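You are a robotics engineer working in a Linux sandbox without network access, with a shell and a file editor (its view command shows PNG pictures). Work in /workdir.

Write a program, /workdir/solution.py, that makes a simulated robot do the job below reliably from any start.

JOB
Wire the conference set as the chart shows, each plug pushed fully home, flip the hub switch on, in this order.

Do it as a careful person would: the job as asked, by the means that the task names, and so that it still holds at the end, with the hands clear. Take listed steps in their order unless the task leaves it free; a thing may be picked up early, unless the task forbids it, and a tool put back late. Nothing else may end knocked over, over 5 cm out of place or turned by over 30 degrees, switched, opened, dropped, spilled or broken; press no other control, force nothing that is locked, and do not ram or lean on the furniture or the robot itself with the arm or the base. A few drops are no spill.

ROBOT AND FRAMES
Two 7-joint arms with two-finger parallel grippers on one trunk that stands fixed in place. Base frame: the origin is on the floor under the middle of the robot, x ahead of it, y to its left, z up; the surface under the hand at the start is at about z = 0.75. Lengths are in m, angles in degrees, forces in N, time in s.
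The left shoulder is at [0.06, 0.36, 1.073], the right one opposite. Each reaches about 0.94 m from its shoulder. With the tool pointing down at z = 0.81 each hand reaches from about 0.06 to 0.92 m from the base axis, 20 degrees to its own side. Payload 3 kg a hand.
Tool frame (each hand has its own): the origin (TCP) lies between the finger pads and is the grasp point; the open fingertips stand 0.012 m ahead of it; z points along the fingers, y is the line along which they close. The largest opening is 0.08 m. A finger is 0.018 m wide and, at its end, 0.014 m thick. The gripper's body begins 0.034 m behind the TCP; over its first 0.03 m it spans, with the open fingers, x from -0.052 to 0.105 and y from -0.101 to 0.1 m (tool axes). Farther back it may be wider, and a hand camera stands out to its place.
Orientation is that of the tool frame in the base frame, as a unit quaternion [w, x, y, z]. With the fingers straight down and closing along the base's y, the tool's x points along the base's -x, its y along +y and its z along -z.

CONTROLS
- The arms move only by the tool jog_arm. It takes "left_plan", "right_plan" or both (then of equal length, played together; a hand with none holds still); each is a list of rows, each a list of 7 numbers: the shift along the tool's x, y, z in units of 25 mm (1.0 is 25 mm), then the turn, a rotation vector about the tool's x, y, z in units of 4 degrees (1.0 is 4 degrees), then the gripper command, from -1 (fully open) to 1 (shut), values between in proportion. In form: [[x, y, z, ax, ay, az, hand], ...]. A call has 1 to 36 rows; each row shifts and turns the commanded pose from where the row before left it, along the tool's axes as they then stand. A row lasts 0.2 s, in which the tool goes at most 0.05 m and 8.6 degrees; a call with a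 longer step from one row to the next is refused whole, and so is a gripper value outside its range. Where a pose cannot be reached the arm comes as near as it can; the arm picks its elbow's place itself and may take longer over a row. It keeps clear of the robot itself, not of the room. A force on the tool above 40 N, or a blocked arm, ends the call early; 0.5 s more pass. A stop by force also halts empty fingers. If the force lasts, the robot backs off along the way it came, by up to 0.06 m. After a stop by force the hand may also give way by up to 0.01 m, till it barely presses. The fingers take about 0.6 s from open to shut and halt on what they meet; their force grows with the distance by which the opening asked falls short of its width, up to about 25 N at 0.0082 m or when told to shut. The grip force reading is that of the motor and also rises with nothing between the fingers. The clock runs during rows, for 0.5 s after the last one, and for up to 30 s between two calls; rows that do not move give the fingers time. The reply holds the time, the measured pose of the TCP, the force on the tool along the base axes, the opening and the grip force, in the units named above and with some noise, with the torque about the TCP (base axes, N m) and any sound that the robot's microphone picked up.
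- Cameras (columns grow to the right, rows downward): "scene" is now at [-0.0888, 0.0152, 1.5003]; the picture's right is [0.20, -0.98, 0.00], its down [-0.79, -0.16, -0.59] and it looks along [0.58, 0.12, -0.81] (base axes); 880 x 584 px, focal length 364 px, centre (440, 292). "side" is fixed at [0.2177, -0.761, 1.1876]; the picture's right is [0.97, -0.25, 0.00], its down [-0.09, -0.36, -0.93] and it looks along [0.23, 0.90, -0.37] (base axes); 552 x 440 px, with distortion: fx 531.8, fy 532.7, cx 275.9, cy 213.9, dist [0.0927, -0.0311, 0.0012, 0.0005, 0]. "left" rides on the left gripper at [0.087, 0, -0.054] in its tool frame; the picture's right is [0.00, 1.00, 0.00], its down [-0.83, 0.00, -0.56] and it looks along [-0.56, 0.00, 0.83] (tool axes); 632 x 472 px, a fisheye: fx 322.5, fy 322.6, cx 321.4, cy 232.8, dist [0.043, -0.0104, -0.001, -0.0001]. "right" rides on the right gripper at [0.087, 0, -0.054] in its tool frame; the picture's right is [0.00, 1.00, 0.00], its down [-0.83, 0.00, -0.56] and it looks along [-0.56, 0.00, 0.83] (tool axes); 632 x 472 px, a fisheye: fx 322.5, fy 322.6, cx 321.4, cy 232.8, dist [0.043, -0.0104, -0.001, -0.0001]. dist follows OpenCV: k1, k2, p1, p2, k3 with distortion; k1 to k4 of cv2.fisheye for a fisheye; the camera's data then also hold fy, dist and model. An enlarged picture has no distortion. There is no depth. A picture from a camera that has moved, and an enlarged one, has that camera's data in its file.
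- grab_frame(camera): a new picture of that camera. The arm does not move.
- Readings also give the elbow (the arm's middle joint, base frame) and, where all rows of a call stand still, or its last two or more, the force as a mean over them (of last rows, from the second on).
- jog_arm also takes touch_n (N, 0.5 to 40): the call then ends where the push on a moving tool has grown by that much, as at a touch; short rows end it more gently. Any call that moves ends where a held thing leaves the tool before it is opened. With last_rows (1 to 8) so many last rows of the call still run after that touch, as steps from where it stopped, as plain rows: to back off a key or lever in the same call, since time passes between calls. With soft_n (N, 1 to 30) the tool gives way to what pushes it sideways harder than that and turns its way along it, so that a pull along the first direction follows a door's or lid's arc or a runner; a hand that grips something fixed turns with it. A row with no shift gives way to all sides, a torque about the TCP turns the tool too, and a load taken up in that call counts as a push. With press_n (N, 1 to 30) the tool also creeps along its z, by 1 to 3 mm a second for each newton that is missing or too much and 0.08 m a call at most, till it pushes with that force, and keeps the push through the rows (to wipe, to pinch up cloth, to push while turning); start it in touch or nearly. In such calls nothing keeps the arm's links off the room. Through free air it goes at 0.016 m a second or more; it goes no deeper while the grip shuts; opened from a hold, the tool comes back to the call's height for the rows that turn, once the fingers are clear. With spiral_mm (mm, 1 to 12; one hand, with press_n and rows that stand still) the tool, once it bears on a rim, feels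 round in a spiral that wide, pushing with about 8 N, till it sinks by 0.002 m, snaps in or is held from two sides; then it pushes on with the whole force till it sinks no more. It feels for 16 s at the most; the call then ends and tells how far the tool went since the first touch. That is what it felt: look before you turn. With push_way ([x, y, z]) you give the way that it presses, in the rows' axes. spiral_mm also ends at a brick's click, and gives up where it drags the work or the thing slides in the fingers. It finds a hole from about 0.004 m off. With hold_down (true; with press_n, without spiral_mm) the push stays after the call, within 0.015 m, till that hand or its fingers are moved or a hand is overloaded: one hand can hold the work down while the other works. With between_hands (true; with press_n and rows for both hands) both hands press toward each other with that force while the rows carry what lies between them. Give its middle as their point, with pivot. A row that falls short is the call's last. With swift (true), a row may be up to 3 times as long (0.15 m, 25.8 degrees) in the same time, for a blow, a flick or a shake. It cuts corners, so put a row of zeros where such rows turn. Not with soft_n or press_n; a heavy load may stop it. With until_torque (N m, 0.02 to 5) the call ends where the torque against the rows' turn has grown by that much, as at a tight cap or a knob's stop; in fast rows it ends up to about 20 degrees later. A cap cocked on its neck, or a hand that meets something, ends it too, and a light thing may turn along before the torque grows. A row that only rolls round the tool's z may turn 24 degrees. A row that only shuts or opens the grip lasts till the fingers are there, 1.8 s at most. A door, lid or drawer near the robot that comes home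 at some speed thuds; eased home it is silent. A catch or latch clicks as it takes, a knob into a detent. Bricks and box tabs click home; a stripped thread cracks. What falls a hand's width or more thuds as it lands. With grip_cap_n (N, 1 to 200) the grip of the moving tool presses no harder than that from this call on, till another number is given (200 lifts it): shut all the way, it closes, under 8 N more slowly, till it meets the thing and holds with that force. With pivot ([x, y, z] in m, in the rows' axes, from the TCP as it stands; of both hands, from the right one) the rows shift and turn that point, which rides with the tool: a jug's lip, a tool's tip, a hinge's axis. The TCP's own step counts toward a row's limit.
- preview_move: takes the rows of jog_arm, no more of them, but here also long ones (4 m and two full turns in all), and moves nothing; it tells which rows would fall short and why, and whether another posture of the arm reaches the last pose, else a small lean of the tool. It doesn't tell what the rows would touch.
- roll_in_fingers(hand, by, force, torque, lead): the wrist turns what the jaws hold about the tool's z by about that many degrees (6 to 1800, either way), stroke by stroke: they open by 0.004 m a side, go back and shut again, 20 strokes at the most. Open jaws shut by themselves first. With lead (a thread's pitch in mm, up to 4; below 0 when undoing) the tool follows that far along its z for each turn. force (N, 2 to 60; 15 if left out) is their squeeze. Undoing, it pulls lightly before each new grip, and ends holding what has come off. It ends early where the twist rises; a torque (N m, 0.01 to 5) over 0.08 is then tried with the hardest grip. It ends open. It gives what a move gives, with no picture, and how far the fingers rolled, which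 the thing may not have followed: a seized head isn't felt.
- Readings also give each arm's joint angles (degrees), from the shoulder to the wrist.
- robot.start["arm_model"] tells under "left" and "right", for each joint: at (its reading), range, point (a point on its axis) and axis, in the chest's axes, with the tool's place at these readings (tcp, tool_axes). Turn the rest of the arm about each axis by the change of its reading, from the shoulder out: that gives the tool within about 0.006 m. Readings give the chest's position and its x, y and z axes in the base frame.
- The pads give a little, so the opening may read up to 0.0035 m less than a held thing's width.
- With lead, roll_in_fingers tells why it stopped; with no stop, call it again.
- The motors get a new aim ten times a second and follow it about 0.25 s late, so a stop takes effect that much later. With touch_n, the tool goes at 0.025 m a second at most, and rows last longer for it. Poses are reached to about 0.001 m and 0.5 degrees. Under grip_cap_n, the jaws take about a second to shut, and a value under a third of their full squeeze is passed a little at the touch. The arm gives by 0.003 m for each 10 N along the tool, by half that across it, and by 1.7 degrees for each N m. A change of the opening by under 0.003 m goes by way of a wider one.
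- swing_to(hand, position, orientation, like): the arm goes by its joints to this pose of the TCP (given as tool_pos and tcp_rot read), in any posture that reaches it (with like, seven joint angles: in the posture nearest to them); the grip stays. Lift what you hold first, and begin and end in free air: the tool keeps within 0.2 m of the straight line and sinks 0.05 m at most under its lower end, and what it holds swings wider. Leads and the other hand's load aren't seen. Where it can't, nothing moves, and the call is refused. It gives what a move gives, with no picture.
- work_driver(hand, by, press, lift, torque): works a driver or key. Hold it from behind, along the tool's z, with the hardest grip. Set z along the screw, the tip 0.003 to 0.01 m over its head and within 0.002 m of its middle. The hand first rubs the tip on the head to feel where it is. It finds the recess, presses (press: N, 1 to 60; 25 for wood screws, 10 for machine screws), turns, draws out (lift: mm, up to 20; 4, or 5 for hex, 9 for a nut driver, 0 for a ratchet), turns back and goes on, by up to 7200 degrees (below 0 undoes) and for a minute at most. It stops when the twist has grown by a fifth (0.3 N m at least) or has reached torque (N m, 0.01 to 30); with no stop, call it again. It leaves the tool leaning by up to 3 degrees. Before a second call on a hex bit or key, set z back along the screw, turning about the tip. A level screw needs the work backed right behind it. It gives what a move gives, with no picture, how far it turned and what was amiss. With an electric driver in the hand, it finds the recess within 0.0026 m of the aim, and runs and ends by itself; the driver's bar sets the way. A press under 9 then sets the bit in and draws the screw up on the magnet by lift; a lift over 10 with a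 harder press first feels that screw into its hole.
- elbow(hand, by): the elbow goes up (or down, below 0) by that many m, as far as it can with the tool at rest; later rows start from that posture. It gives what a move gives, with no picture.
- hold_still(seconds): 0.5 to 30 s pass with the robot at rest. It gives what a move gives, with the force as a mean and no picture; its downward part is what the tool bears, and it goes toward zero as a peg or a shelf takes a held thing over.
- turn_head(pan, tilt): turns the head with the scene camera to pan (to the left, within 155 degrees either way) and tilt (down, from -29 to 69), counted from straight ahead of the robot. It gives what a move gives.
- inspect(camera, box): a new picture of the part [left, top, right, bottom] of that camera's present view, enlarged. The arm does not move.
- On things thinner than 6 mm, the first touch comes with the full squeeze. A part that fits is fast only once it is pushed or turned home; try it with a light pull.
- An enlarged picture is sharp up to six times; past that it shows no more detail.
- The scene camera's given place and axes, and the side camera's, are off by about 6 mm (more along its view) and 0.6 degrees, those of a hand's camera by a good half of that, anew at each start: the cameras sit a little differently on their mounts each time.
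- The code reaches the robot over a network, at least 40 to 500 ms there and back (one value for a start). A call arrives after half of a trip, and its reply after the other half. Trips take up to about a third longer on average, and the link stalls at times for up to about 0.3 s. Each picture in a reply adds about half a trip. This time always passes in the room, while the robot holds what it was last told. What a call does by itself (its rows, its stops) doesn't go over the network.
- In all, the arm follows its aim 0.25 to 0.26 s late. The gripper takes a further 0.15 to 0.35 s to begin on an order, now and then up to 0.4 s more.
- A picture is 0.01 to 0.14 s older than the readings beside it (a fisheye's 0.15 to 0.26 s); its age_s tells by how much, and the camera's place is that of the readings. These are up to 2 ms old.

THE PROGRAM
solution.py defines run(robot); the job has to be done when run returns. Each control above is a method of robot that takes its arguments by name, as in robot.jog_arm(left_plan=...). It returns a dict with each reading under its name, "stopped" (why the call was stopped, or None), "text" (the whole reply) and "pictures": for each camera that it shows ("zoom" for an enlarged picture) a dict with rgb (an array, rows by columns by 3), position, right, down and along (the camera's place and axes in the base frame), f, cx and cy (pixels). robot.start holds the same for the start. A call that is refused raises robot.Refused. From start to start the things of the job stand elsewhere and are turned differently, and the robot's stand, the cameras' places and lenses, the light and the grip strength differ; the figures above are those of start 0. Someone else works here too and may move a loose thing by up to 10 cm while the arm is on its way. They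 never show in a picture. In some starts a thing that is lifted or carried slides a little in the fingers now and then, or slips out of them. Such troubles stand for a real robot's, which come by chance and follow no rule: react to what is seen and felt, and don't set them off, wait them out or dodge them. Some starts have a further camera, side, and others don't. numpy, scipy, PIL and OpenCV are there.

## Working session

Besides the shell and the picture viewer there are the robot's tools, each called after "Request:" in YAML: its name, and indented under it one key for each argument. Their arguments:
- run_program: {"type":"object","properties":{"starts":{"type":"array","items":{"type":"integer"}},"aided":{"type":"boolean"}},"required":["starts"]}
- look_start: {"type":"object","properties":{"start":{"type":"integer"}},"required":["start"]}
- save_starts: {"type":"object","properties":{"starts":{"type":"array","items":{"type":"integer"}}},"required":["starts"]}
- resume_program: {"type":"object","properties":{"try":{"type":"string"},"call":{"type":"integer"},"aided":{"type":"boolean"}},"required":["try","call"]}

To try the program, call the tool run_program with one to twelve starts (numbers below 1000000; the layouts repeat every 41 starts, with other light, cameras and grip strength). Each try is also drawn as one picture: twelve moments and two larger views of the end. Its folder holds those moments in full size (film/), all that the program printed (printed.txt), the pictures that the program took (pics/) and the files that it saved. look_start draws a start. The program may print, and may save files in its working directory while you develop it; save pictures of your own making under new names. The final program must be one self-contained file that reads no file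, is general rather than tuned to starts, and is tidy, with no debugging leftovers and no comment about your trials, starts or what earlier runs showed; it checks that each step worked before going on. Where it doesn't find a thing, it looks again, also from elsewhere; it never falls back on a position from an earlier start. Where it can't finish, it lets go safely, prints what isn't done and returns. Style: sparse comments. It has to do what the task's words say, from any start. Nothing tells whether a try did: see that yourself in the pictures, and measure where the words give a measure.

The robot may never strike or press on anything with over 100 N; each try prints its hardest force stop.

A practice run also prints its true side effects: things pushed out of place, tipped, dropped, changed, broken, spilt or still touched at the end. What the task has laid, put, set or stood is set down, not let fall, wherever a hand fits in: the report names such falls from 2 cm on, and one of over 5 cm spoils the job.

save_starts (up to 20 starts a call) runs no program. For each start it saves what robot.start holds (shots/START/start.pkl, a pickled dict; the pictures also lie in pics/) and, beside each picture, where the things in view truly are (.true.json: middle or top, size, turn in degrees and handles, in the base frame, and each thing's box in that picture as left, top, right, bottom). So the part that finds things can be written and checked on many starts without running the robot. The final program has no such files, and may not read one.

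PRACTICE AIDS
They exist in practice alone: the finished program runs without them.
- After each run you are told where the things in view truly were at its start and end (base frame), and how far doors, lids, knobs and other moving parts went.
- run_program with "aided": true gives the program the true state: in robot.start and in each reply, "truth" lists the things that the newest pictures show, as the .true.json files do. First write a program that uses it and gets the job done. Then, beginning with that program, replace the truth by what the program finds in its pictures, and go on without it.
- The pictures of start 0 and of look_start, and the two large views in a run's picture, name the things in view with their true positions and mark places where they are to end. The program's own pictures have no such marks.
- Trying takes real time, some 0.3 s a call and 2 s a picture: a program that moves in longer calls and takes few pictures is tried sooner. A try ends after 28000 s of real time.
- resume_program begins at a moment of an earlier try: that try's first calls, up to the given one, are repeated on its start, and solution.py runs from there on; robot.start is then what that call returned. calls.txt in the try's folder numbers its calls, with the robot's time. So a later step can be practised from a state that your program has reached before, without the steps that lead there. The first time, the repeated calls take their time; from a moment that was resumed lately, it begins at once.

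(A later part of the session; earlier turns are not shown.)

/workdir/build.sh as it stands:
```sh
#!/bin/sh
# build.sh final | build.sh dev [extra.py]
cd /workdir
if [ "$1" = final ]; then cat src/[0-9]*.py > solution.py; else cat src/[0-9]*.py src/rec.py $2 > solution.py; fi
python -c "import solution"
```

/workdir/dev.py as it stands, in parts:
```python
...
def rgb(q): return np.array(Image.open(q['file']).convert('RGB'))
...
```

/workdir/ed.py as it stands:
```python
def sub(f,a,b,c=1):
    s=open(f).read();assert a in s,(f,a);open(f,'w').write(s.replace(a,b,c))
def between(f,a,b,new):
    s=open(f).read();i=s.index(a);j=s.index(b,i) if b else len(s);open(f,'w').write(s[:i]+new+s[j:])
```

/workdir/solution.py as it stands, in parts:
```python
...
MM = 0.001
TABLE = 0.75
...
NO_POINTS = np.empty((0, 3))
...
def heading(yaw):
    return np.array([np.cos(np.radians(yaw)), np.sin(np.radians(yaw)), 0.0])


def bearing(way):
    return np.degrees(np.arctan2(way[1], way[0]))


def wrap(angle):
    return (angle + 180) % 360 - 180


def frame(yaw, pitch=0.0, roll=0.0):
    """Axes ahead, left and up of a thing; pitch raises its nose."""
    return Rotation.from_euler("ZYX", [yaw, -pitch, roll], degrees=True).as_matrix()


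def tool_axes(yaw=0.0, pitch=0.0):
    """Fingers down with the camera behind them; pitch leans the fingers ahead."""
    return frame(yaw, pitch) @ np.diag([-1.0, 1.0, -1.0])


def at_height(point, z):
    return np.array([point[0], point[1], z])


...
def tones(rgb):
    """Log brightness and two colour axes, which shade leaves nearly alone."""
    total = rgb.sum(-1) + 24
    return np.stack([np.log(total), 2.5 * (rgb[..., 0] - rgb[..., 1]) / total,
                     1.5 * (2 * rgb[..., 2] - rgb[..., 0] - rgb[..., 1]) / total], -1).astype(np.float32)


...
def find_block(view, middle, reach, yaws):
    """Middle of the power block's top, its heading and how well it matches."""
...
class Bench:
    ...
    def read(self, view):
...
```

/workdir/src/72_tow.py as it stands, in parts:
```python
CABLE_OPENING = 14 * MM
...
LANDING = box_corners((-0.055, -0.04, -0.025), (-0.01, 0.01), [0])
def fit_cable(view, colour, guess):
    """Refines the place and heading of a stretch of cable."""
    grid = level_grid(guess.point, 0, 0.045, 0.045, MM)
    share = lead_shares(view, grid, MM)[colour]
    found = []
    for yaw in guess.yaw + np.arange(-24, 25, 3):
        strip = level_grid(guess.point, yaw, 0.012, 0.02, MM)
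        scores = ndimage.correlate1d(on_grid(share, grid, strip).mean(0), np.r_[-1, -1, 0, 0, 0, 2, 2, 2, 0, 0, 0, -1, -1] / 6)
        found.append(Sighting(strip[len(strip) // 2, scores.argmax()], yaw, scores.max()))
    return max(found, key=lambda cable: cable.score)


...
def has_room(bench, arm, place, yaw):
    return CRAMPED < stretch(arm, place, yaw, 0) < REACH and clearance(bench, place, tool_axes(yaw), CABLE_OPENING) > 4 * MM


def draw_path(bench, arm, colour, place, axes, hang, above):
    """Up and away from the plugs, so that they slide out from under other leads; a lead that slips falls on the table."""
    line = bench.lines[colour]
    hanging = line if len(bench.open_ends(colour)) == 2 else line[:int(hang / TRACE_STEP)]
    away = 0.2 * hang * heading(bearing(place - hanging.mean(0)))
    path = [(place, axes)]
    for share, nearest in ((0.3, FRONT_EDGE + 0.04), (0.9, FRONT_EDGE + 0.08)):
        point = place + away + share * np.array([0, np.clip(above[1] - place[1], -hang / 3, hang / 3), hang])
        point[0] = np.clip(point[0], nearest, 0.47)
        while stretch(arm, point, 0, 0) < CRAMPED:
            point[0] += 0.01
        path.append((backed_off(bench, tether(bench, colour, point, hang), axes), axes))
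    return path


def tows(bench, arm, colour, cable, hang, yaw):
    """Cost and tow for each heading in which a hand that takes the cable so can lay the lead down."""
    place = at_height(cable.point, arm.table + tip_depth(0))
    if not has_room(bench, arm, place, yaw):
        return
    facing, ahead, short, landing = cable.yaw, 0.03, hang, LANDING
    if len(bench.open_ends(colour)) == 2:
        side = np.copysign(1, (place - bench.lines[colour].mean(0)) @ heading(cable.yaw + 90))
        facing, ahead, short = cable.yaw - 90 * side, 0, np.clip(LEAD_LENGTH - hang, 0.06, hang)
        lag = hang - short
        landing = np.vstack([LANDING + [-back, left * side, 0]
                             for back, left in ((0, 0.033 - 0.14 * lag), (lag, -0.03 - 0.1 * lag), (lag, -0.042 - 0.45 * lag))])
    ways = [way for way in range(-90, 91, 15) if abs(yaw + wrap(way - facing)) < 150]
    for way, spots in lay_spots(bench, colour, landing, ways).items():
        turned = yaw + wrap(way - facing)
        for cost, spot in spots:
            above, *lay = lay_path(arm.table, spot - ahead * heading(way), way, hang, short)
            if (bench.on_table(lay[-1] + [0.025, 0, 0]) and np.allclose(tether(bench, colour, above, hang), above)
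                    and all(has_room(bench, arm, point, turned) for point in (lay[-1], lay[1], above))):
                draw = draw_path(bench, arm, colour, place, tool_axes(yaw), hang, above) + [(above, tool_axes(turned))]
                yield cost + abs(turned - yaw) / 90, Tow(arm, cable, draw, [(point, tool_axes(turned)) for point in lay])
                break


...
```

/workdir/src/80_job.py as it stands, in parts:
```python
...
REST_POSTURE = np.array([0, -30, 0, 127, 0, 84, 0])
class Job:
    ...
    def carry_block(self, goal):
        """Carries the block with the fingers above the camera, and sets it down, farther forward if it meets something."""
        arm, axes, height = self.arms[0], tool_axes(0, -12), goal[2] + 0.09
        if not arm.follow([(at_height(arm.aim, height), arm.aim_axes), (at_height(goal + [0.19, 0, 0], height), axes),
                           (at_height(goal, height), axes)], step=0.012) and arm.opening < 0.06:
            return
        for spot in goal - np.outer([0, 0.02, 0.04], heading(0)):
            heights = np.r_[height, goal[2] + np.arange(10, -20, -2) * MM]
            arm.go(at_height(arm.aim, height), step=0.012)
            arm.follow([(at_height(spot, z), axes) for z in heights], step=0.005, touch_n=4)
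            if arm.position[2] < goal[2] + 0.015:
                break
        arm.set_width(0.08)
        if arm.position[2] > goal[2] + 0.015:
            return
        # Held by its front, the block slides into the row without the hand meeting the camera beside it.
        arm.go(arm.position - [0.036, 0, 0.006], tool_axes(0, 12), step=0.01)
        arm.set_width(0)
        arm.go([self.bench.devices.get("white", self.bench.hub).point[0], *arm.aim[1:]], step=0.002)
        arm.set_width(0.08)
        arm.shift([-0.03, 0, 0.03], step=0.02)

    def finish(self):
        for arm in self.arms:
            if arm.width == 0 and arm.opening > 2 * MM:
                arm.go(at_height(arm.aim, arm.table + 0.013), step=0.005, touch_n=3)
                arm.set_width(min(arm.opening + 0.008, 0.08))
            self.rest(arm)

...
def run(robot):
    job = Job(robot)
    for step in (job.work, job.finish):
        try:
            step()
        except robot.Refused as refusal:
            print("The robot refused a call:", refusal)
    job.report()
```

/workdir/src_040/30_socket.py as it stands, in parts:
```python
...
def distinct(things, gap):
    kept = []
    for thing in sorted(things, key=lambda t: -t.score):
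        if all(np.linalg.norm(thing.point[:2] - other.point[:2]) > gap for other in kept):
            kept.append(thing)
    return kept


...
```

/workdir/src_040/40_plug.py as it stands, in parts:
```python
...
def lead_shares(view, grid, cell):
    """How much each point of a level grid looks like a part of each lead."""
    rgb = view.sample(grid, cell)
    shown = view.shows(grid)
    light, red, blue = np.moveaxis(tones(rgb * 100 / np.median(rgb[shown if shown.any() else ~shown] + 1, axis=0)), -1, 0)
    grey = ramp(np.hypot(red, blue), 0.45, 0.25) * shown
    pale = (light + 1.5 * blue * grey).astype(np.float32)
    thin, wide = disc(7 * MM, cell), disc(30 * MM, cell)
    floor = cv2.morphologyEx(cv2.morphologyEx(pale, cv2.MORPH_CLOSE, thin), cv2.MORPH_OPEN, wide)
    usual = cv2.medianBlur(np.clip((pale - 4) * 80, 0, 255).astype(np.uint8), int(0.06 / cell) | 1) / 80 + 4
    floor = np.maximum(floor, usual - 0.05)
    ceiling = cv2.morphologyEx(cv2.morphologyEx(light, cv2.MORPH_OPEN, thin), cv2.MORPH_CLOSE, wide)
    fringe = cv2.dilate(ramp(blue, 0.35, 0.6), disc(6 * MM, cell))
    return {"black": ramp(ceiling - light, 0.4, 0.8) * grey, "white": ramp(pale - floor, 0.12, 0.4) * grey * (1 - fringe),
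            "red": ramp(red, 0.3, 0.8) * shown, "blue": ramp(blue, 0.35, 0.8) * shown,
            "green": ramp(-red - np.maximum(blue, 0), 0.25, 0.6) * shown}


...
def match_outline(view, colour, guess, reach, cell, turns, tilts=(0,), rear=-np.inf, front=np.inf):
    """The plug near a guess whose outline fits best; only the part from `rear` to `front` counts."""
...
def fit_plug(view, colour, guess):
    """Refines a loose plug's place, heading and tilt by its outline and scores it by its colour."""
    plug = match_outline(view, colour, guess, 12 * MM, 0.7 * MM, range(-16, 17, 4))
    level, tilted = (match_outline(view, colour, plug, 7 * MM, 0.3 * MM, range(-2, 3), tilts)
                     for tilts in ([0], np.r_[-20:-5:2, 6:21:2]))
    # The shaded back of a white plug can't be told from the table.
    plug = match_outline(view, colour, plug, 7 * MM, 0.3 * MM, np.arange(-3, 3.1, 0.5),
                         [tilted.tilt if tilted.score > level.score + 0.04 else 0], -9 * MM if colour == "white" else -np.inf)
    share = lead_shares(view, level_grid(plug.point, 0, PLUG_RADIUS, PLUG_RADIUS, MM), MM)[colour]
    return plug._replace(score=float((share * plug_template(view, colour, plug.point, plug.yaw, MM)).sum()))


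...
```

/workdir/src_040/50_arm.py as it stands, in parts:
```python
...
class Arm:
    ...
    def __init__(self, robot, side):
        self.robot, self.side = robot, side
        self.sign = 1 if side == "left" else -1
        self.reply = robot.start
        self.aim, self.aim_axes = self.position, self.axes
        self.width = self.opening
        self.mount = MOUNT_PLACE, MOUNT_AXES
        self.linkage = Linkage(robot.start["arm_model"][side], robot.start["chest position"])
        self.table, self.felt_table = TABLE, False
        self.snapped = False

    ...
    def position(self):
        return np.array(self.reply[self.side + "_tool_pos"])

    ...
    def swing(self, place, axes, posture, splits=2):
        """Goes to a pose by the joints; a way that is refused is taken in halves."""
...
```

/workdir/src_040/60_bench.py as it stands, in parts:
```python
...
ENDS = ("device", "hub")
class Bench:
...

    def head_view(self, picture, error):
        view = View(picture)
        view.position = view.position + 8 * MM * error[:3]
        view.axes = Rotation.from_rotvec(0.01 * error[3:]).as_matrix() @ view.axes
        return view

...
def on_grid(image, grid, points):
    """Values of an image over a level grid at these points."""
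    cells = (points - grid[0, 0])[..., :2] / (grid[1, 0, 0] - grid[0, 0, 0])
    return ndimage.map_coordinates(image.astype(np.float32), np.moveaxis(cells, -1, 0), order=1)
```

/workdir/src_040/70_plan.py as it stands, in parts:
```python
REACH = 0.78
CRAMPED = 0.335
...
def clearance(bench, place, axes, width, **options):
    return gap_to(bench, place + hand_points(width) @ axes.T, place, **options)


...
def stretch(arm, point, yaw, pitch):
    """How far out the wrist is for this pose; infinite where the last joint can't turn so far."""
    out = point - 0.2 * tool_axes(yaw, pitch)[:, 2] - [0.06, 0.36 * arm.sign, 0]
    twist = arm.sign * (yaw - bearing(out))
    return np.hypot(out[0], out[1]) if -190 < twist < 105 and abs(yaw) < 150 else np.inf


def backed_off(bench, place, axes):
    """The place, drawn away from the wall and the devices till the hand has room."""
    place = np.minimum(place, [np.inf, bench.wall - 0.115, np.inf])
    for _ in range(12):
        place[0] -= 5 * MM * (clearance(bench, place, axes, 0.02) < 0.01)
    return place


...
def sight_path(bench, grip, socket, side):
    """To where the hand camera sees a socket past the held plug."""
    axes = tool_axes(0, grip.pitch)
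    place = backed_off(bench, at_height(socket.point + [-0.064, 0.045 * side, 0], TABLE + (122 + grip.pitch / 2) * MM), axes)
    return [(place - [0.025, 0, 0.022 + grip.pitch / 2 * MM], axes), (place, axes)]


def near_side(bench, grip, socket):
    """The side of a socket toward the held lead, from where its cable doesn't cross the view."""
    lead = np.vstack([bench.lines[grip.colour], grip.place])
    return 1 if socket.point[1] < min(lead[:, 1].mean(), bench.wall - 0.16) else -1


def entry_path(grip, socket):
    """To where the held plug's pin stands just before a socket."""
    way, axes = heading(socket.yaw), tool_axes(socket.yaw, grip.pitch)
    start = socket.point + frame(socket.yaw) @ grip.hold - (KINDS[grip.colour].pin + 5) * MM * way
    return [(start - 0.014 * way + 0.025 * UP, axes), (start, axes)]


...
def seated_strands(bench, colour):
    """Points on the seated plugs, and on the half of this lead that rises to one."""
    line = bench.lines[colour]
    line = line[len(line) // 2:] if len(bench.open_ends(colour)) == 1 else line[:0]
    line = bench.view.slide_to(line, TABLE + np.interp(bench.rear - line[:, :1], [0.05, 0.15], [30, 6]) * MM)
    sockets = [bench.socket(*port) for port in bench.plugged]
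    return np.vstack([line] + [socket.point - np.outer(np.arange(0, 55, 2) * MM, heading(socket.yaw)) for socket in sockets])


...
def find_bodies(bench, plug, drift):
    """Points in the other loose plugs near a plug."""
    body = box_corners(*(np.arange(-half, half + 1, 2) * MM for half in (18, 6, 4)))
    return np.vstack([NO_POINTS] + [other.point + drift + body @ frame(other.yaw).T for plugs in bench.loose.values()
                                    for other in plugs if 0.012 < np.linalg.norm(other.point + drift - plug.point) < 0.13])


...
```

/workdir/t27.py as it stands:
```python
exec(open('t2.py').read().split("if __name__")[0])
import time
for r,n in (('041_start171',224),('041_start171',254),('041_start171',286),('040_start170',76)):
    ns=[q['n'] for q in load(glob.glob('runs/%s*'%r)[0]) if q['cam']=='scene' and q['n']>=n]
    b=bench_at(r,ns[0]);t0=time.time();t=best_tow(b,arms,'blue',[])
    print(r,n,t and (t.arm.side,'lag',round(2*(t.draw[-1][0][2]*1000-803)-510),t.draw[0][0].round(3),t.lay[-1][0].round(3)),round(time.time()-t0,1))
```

```bash
cd /workdir && python - <<'E'
from ed import *
between('src/80_job.py','''        if arm.position[2] > goal[2] + 0.015:
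            return
        # Held by its front''','''
    def finish(self):''','')
sub('src/72_tow.py','''def draw_path(''','''def clears_trunk(arm, place):
    """An arm that reaches across close before the trunk can't get down to the table."""
    return -arm.sign * bearing(place - arm.shoulder) < 72.5


def draw_path(''')
sub('src/72_tow.py','    if not has_room(bench, arm, place, yaw):\n','    if not (has_room(bench, arm, place, yaw) and clears_trunk(arm, place)):\n')
sub('src/70_plan.py','[:, 2] - [0.06, 0.36 * arm.sign, 0]','[:, 2] - arm.shoulder')
sub('src/50_arm.py','''        self.reply = robot.start
''','''        self.shoulder = np.array([0.06, 0.36 * self.sign, 1.073])
        self.reply = robot.start
''')
E
./build.sh final; awk 'length>120{print FILENAME":"FNR": "$0}' src/[0-9]*.py | sed 's/src\///'; python - <<'E'
import ast,re
s=open('/workdir/solution.py').read();t=ast.parse(s)
names=set()
for n in ast.walk(t):
    if isinstance(n,(ast.FunctionDef,ast.ClassDef)): names.add(n.name)
    if isinstance(n,ast.Name) and isinstance(n.ctx,ast.Store): names.add(n.id)
    if isinstance(n,ast.Attribute) and isinstance(n.ctx,ast.Store): names.add(n.attr)
    if isinstance(n,ast.alias): names.add(n.asname or n.name)
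print('once:',[n for n in names if len(re.findall(r'\b%s\b'%n,s))<2])
for f in ast.walk(t):
    if isinstance(f,ast.FunctionDef):
        st={n.id for n in ast.walk(f) if isinstance(n,ast.Name) and isinstance(n.ctx,ast.Store)}|{a.arg for a in f.args.args}
        ld={n.id for n in ast.walk(f) if isinstance(n,ast.Name) and isinstance(n.ctx,ast.Load)}
        if st-ld-{'_'}: print(f.name,st-ld-{'_'})
print([m.start() and s[:m.start()].count('\n') for m in re.finditer(r'\n\n\n\n',s)], [s[:m.start()].count('\n') for m in re.finditer(r'\n    [^\n]*\n\n?[A-Za-z#@]',s)])
E
grep -n "\.look()" solution.py | head -20 | cut -c1-70; grep -n "class\|sign" t2.py
```

```text
30_socket.py:2: PAINTS = {"black": (30, 30, 28), "white": (122, 122, 116), "red": (125, 25, 22), "blue": (25, 52, 125), "green": (25, 88, 38)}
30_socket.py:74:         fit = least_squares(lambda x: explain(x)[0], np.zeros(3), method="lm", x_scale=[1, 1, 3], max_nfev=40, ftol=1e-4)
40_plug.py:15:     light, red, blue = np.moveaxis(tones(rgb * 100 / np.median(rgb[shown if shown.any() else ~shown] + 1, axis=0)), -1, 0)
40_plug.py:24:     return {"black": ramp(ceiling - light, 0.4, 0.8) * grey, "white": ramp(pale - floor, 0.12, 0.4) * grey * (1 - fringe),
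40_plug.py:88:     return {"black": 0.75 * (blue - red) - 0.15 * light, "white": 2 * light, "red": red, "blue": blue, "green": -red}[colour]
40_plug.py:113:                          [tilted.tilt if tilted.score > level.score + 0.04 else 0], -9 * MM if colour == "white" else -np.inf)
50_arm.py:95:         """Ends a path slowly along a way, so that friction evens out, and notes how far the tool stays off to the side."""
60_bench.py:83:                     self.plugged.discard(max(((colour, end) for end in ENDS if (colour, end) in self.empty.keys() & self.plugged),
60_bench.py:106:             fits = [(fit_socket(view, colour, socket), socket.score) for socket in distinct(rough, 0.02)[:3] if socket.score > 0.66]
65_trace.py:32:     before, first, last, after = (line[np.clip(k + far, 0, len(line) - 1)] - line[k] for k in (i, j) for far in (-14, 14))
65_trace.py:63:             nodes = min(nodes, nodes[::-1], key=lambda way: np.abs((points[way[:30]] - plug.point) @ heading(plug.yaw + 90)).sum())
70_plan.py:24:         *(box_corners((-30 + abs(y) / 13, 0, 30 - abs(y) / 13), [y], (-34, -60, -100)) for y in np.linspace(-104, 104, 15)),
70_plan.py:74:     place = backed_off(bench, at_height(socket.point + [-0.064, 0.045 * side, 0], TABLE + (122 + grip.pitch / 2) * MM), axes)
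70_plan.py:94:     return grip._replace(pitch=grip.pitch - nose_up, hold=heel + frame(0, -nose_up) @ (grip.hold - heel) - [0, left * MM, 0])
70_plan.py:110:     return [(place + up * UP + far * back, axes) for up, far in ((0.03, 0.008), (0.06, 0.03), (SAFE_HEIGHT - place[2], 0.045))]
70_plan.py:123:         path += sight_path(bench, grip, grip.socket, near_side(bench, grip, grip.socket)) + entry_path(grip, grip.socket)
70_plan.py:134:     return np.vstack([line] + [socket.point - np.outer(np.arange(0, 55, 2) * MM, heading(socket.yaw)) for socket in sockets])
70_plan.py:170:                                     for other in plugs if 0.012 < np.linalg.norm(other.point + drift - plug.point) < 0.13])
72_tow.py:14:         scores = ndimage.correlate1d(on_grid(share, grid, strip).mean(0), np.r_[-1, -1, 0, 0, 0, 2, 2, 2, 0, 0, 0, -1, -1] / 6)
72_tow.py:20:     """Cost, place with its heading toward the plug that would hang lowest, and that plug's drop, for each free stretch."""
72_tow.py:30:         if gap > 0 and on_grid(bench.shares[colour], bench.grid, line[i - 1:i + 2]).min() > 0.2 and (whole or near < 0.2):
72_tow.py:39:     """Down and back from over a spot with both hanging strands taut, so that they lie straight and drop off the fingers."""
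72_tow.py:70:     return CRAMPED < stretch(arm, place, yaw, 0) < REACH and clearance(bench, place, tool_axes(yaw), CABLE_OPENING) > 4 * MM
72_tow.py:79:     """Up and away from the plugs, so that they slide out from under other leads; a lead that slips falls on the table."""
72_tow.py:104:                              for back, left in ((0, 0.033 - 0.14 * lag), (lag, -0.03 - 0.1 * lag), (lag, -0.042 - 0.45 * lag))])
72_tow.py:113:                 yield cost + abs(turned - yaw) / 90, Tow(arm, cable, draw, [(point, tool_axes(turned)) for point in lay])
72_tow.py:138:     lay = spot + [(0.05, 0, top - 0.04), (-0.08, 0, top - 0.19), (-0.08, 0.09 * side, top - 0.3), (0, 0.11 * side, 0.08)]
72_tow.py:139:     return [[(backed_off(bench, np.maximum(point, [0.39, -1, 0]), axes), axes) for point in path] for path in (draw, lay)]
80_job.py:39:             arm.swing(place + ([0.15, 0, 0.15] if arm.side == "left" else [0.05, -0.15, 0.15]), tool_axes(), REST_POSTURE)
80_job.py:325:         """Presses a plug that hasn't snapped in or stands off; a device that turns under the push takes several goes."""
80_job.py:405:         block = find_block(bench.head_view(self.robot.grab_frame(camera="scene")["pictures"]["scene"], bench.camera_error),
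80_job.py:431:         """Carries the block with the fingers above the camera, and sets it down, farther forward if it meets something."""
once: []
head_view {'self'}
rise {'self'}
set_fingers {'self'}
excess {'self'}
rock {'self'}
pin_is_in {'self'}
let_go {'self'}
[458, 817] [659, 665, 1335]
1394:        self.bench.look()
1414:        self.bench.look()
1638:            self.look()
1698:            self.look()
3:class FR: start=S
```

```bash
cd /workdir && cp solution.py /tmp/before_tidy.py && python - <<'E'
from ed import *
import re,glob
def S(f,a,b): sub('src/'+f,a,b)
S('30_socket.py','''"red": (125, 25, 22), "blue": (25, 52, 125), "green": (25, 88, 38)}''','''"red": (125, 25, 22), "blue": (25, 52, 125),
          "green": (25, 88, 38)}''')
S('30_socket.py','''x_scale=[1, 1, 3], max_nfev=40, ftol=1e-4)''','''x_scale=[1, 1, 3], max_nfev=40,
                            ftol=1e-4)''')
S('40_plug.py','''    light, red, blue = np.moveaxis(tones(rgb * 100 / np.median(rgb[shown if shown.any() else ~shown] + 1, axis=0)), -1, 0)''','''    table = np.median(rgb[shown if shown.any() else ~shown] + 1, axis=0)
    light, red, blue = np.moveaxis(tones(rgb * 100 / table), -1, 0)''')
S('40_plug.py','''0.8) * grey, "white": ramp''','''0.8) * grey,
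            "white": ramp''')
S('40_plug.py','''0.8) * shown, "blue": ramp''','''0.8) * shown,
            "blue": ramp''')
S('40_plug.py','''"white": 2 * light, "red": red, "blue": blue, "green": -red}[colour]''','''"white": 2 * light, "red": red, "blue": blue,
            "green": -red}[colour]''')
S('40_plug.py','''    # The shaded back of a white plug can't be told from the table.
    plug = match_outline(view, colour, plug, 7 * MM, 0.3 * MM, np.arange(-3, 3.1, 0.5),
                         [tilted.tilt if tilted.score > level.score + 0.04 else 0], -9 * MM if colour == "white" else -np.inf)''','''    tilt = tilted.tilt if tilted.score > level.score + 0.04 else 0
    # The shaded back of a white plug can't be told from the table.
    rear = -9 * MM if colour == "white" else -np.inf
    plug = match_outline(view, colour, plug, 7 * MM, 0.3 * MM, np.arange(-3, 3.1, 0.5), [tilt], rear)''')
S('50_arm.py','''so that friction evens out, and notes how far the tool stays off to the side.''','''so that friction evens out, and notes how far the tool stays aside.''')
S('60_bench.py','''                    self.plugged.discard(max(((colour, end) for end in ENDS if (colour, end) in self.empty.keys() & self.plugged),
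                                             key=self.empty.get, default=None))''','''                    came_out = [port for port in self.empty.keys() & self.plugged if port[0] == colour]
                    self.plugged.discard(max(came_out, key=self.empty.get, default=None))''')
S('60_bench.py','''socket.score) for socket in distinct(rough, 0.02)[:3] if socket.score > 0.66]''','''socket.score)
                    for socket in distinct(rough, 0.02)[:3] if socket.score > 0.66]''')
S('65_trace.py','''- line[k] for k in (i, j) for far in (-14, 14))''','''- line[k]
                                  for k in (i, j) for far in (-14, 14))''')
S('65_trace.py','''            nodes = min(nodes, nodes[::-1], key=lambda way: np.abs((points[way[:30]] - plug.point) @ heading(plug.yaw + 90)).sum())''','''            aside = np.abs((points - plug.point) @ heading(plug.yaw + 90))
            nodes = min(nodes, nodes[::-1], key=lambda way: aside[way[:30]].sum())''')
S('70_plan.py','''[y], (-34, -60, -100)) for y in np.linspace(-104, 104, 15)),''','''[y], (-34, -60, -100))
          for y in np.linspace(-104, 104, 15)),''')
S('70_plan.py','''    axes = tool_axes(0, grip.pitch)
    place = backed_off(bench, at_height(socket.point + [-0.064, 0.045 * side, 0], TABLE + (122 + grip.pitch / 2) * MM), axes)''','''    axes, height = tool_axes(0, grip.pitch), TABLE + (122 + grip.pitch / 2) * MM
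    place = backed_off(bench, at_height(socket.point + [-0.064, 0.045 * side, 0], height), axes)''')
S('70_plan.py','''    return grip._replace(pitch=grip.pitch - nose_up, hold=heel + frame(0, -nose_up) @ (grip.hold - heel) - [0, left * MM, 0])''','''    hold = heel + frame(0, -nose_up) @ (grip.hold - heel) - [0, left * MM, 0]
    return grip._replace(pitch=grip.pitch - nose_up, hold=hold)''')
S('70_plan.py','''far * back, axes) for up, far in ((0.03''','''far * back, axes)
            for up, far in ((0.03''')
S('70_plan.py','''near_side(bench, grip, grip.socket)) + entry_path(grip, grip.socket)''','''near_side(bench, grip, grip.socket))
        path += entry_path(grip, grip.socket)''')
S('70_plan.py','''    sockets = [bench.socket(*port) for port in bench.plugged]
    return np.vstack([line] + [socket.point - np.outer(np.arange(0, 55, 2) * MM, heading(socket.yaw)) for socket in sockets])''','''    sockets, along = [bench.socket(*port) for port in bench.plugged], np.arange(0, 55, 2) * MM
    return np.vstack([line] + [socket.point - np.outer(along, heading(socket.yaw)) for socket in sockets])''')
S('70_plan.py','''    return np.vstack([NO_POINTS] + [other.point + drift + body @ frame(other.yaw).T for plugs in bench.loose.values()
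                                    for other in plugs if 0.012 < np.linalg.norm(other.point + drift - plug.point) < 0.13])''','''    others = [other for plugs in bench.loose.values() for other in plugs
              if 0.012 < np.linalg.norm(other.point + drift - plug.point) < 0.13]
    return np.vstack([NO_POINTS] + [other.point + drift + body @ frame(other.yaw).T for other in others])''')
S('72_tow.py','''    found = []
    for yaw in guess.yaw''','''    ridge, found = np.r_[-1, -1, 0, 0, 0, 2, 2, 2, 0, 0, 0, -1, -1] / 6, []
    for yaw in guess.yaw''')
S('72_tow.py','''.mean(0), np.r_[-1, -1, 0, 0, 0, 2, 2, 2, 0, 0, 0, -1, -1] / 6)''','''.mean(0), ridge)''')
S('72_tow.py','''"""Cost, place with its heading toward the plug that would hang lowest, and that plug's drop, for each free stretch."""''','''"""For each free stretch: cost, place with its heading toward the plug that would hang lowest, and that drop."""''')
S('72_tow.py','''        if gap > 0 and on_grid(bench.shares[colour], bench.grid, line[i - 1:i + 2]).min() > 0.2 and (whole or near < 0.2):''','''        seen = on_grid(bench.shares[colour], bench.grid, line[i - 1:i + 2]).min() > 0.2
        if gap > 0 and seen and (whole or near < 0.2):''')
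S('72_tow.py','''Down and back from over a spot with both hanging strands taut, so that''','''Down and back from over a spot with both strands taut, so that''')
S('72_tow.py','''    return CRAMPED < stretch(arm, place, yaw, 0) < REACH and clearance(bench, place, tool_axes(yaw), CABLE_OPENING) > 4 * MM''','''    return (CRAMPED < stretch(arm, place, yaw, 0) < REACH
            and clearance(bench, place, tool_axes(yaw), CABLE_OPENING) > 4 * MM)''')
S('72_tow.py','''Up and away from the plugs, so that they slide out from under other leads; a lead that slips falls on the table.''','''Up and away from the plugs, so that they slide out from under other leads, but never past the table's edge.''')
S('72_tow.py','''        landing = np.vstack([LANDING + [-back, left * side, 0]
                             for back, left in ((0, 0.033 - 0.14 * lag), (lag, -0.03 - 0.1 * lag), (lag, -0.042 - 0.45 * lag))])''','''        shifts = (0, 0.033 - 0.14 * lag), (lag, -0.03 - 0.1 * lag), (lag, -0.042 - 0.45 * lag)
        landing = np.vstack([LANDING + [-back, left * side, 0] for back, left in shifts])''')
S('72_tow.py','''        turned = yaw + wrap(way - facing)
''','''        turned = yaw + wrap(way - facing)
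        axes = tool_axes(turned)
''')
S('72_tow.py','''[(above, tool_axes(turned))]''','''[(above, axes)]''')
S('72_tow.py','''[(point, tool_axes(turned)) for point in lay]''','''[(point, axes) for point in lay]''')
S('72_tow.py','''(-0.08, 0.09 * side, top - 0.3), (0, 0.11 * side, 0.08)]''','''(-0.08, 0.09 * side, top - 0.3),
                  (0, 0.11 * side, 0.08)]''')
S('72_tow.py','''for point in path] for path in (draw, lay)]''','''for point in path]
            for path in (draw, lay)]''')
S('80_job.py','''            arm.swing(place + ([0.15, 0, 0.15] if arm.side == "left" else [0.05, -0.15, 0.15]), tool_axes(), REST_POSTURE)''','''            farther = [0.15, 0, 0.15] if arm.side == "left" else [0.05, -0.15, 0.15]
            arm.swing(place + farther, tool_axes(), REST_POSTURE)''')
S('80_job.py','''a device that turns under the push takes several goes.''','''again if its device turns under the push.''')
S('80_job.py','''        block = find_block(bench.head_view(self.robot.grab_frame(camera="scene")["pictures"]["scene"], bench.camera_error),
                           middle, 0.16, np.arange(-60, 61, 5))''','''        view = bench.head_view(self.robot.grab_frame(camera="scene")["pictures"]["scene"], bench.camera_error)
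        block = find_block(view, middle, 0.16, np.arange(-60, 61, 5))''')
S('80_job.py','''Carries the block with the fingers above the camera, and sets it down, farther forward if it meets something.''','''Carries the block over the row and sets it down, farther forward if it meets something.''')
S('80_job.py','''        except robot.Refused as refusal:
            print("The robot refused a call:", refusal)''','''        except Exception as error:
            print("Had to stop:", repr(error))''')
S('60_bench.py','''    def head_view(self, picture, error):''','''    @staticmethod
    def head_view(picture, error):''')
for f in sorted(glob.glob('src/[0-9]*.py')):
    s=open(f).read().strip('\n')+'\n'
    open(f,'w').write(s+('' if '80_' in f else '\n\n'))
E
./build.sh final; awk 'length>120{print FNR": "$0}' solution.py; wc -l solution.py; sed -n 1,12p t2.py | cut -c1-150; python t27.py; grep -n "#" solution.py | cut -c1-140; sed -n '/def carry_block/,/def report/p' solution.py
```

```text
1836 solution.py
exec(open('dev.py').read())
S=shot(2)
class FR: start=S
def mkbench(mid=0.013,x=0.59):
    b=Bench(None);b.hub=Sighting(np.array([x,mid,0.782]),0,1)
    for c,y in dict(black=.39,white=.29,red=.18,blue=-.17,green=-.31).items(): b.devices[c]=Sighting(np.array([x,mid+y,0.782]),0,1)
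    b.lines={c:np.empty((0,3)) for c in KINDS}
    return b
arms=[Arm(FR,'left'),Arm(FR,'right')]
if __name__=='__main__':
  for c,end,pts in (('green','device',product((0.40,0.44,0.5),(-0.35,-0.25,-0.15))),('white','device',product((0.40,0.52),(-0.2,-0.05,0.1))),('green',
    for x,y in pts:
041_start171 224 ('left', 'lag', 80, array([ 0.276, -0.183,  0.762]), array([ 0.248, -0.055,  0.81 ])) 3.5
041_start171 254 ('left', 'lag', 95, array([ 0.292, -0.195,  0.762]), array([ 0.269, -0.339,  0.81 ])) 3.5
041_start171 286 ('left', 'lag', 75, array([ 0.27 , -0.197,  0.762]), array([ 0.25 , -0.055,  0.81 ])) 2.8
040_start170 76 ('right', 'lag', 65, array([0.258, 0.116, 0.762]), array([0.281, 0.225, 0.81 ])) 3.5
22:# Sizes in mm. The chart gives each lead the sockets of its own colour; slot counts leftward from the hub's middle.
35:# A plug (middle of its body), a socket (middle of its mouth) or the power block (middle of its top).
149:# Edges of a black finger pad, in mm in the tool frame, y from its gripping face.
438:    # The shaded back of a white plug can't be told from the table.
449:    # The plug's front runs into its mirror image on the glossy plate.
669:# Boxes in mm (ahead, left, up) from the table under a socket.
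909:# The hand leans back from tall devices, and then holds a plug farther behind its front.
913:# place and axes are the tool's, hold is its place from the plug's front; without a socket the plug is only moved.
915:# Paths that draw a lead out by its cable till it hangs free, and that lay it down again.
1117:        # Rolled fingers don't square a flat plug, so it would jam.
1215:# Where a lowered plug comes to lie, from the place where it first touches the table.
1235:    # Plugs that lie too close for a finger between them would land so again if they hung level.
1376:# How a held plug may be off: its nose up, in degrees, and to the left, in mm.
1632:        # Feeling around may kink the cable, so after a first miss the plug is only gripped anew.
1711:                # The black lead is stretched the widest, and would drag along one that lies across it.
    def carry_block(self, goal):
        """Carries the block over the row and sets it down, farther forward if it meets something."""
        arm, axes, height = self.arms[0], tool_axes(0, -12), goal[2] + 0.09
        if not arm.follow([(at_height(arm.aim, height), arm.aim_axes), (at_height(goal + [0.19, 0, 0], height), axes),
                           (at_height(goal, height), axes)], step=0.012) and arm.opening < 0.06:
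            return
        for spot in goal - np.outer([0, 0.02, 0.04], heading(0)):
            heights = np.r_[height, goal[2] + np.arange(10, -20, -2) * MM]
            arm.go(at_height(arm.aim, height), step=0.012)
            arm.follow([(at_height(spot, z), axes) for z in heights], step=0.005, touch_n=4)
            if arm.position[2] < goal[2] + 0.015:
                break
        arm.set_width(0.08)

    def finish(self):
        for arm in self.arms:
            if arm.width == 0 and arm.opening > 2 * MM:
                arm.go(at_height(arm.aim, arm.table + 0.013), step=0.005, touch_n=3)
                arm.set_width(min(arm.opening + 0.008, 0.08))
            self.rest(arm)

    def report(self):
```

```bash
cd /workdir && ./build.sh dev; rm -rf src_043; cp -r src src_043
```

```text
(no output)
```

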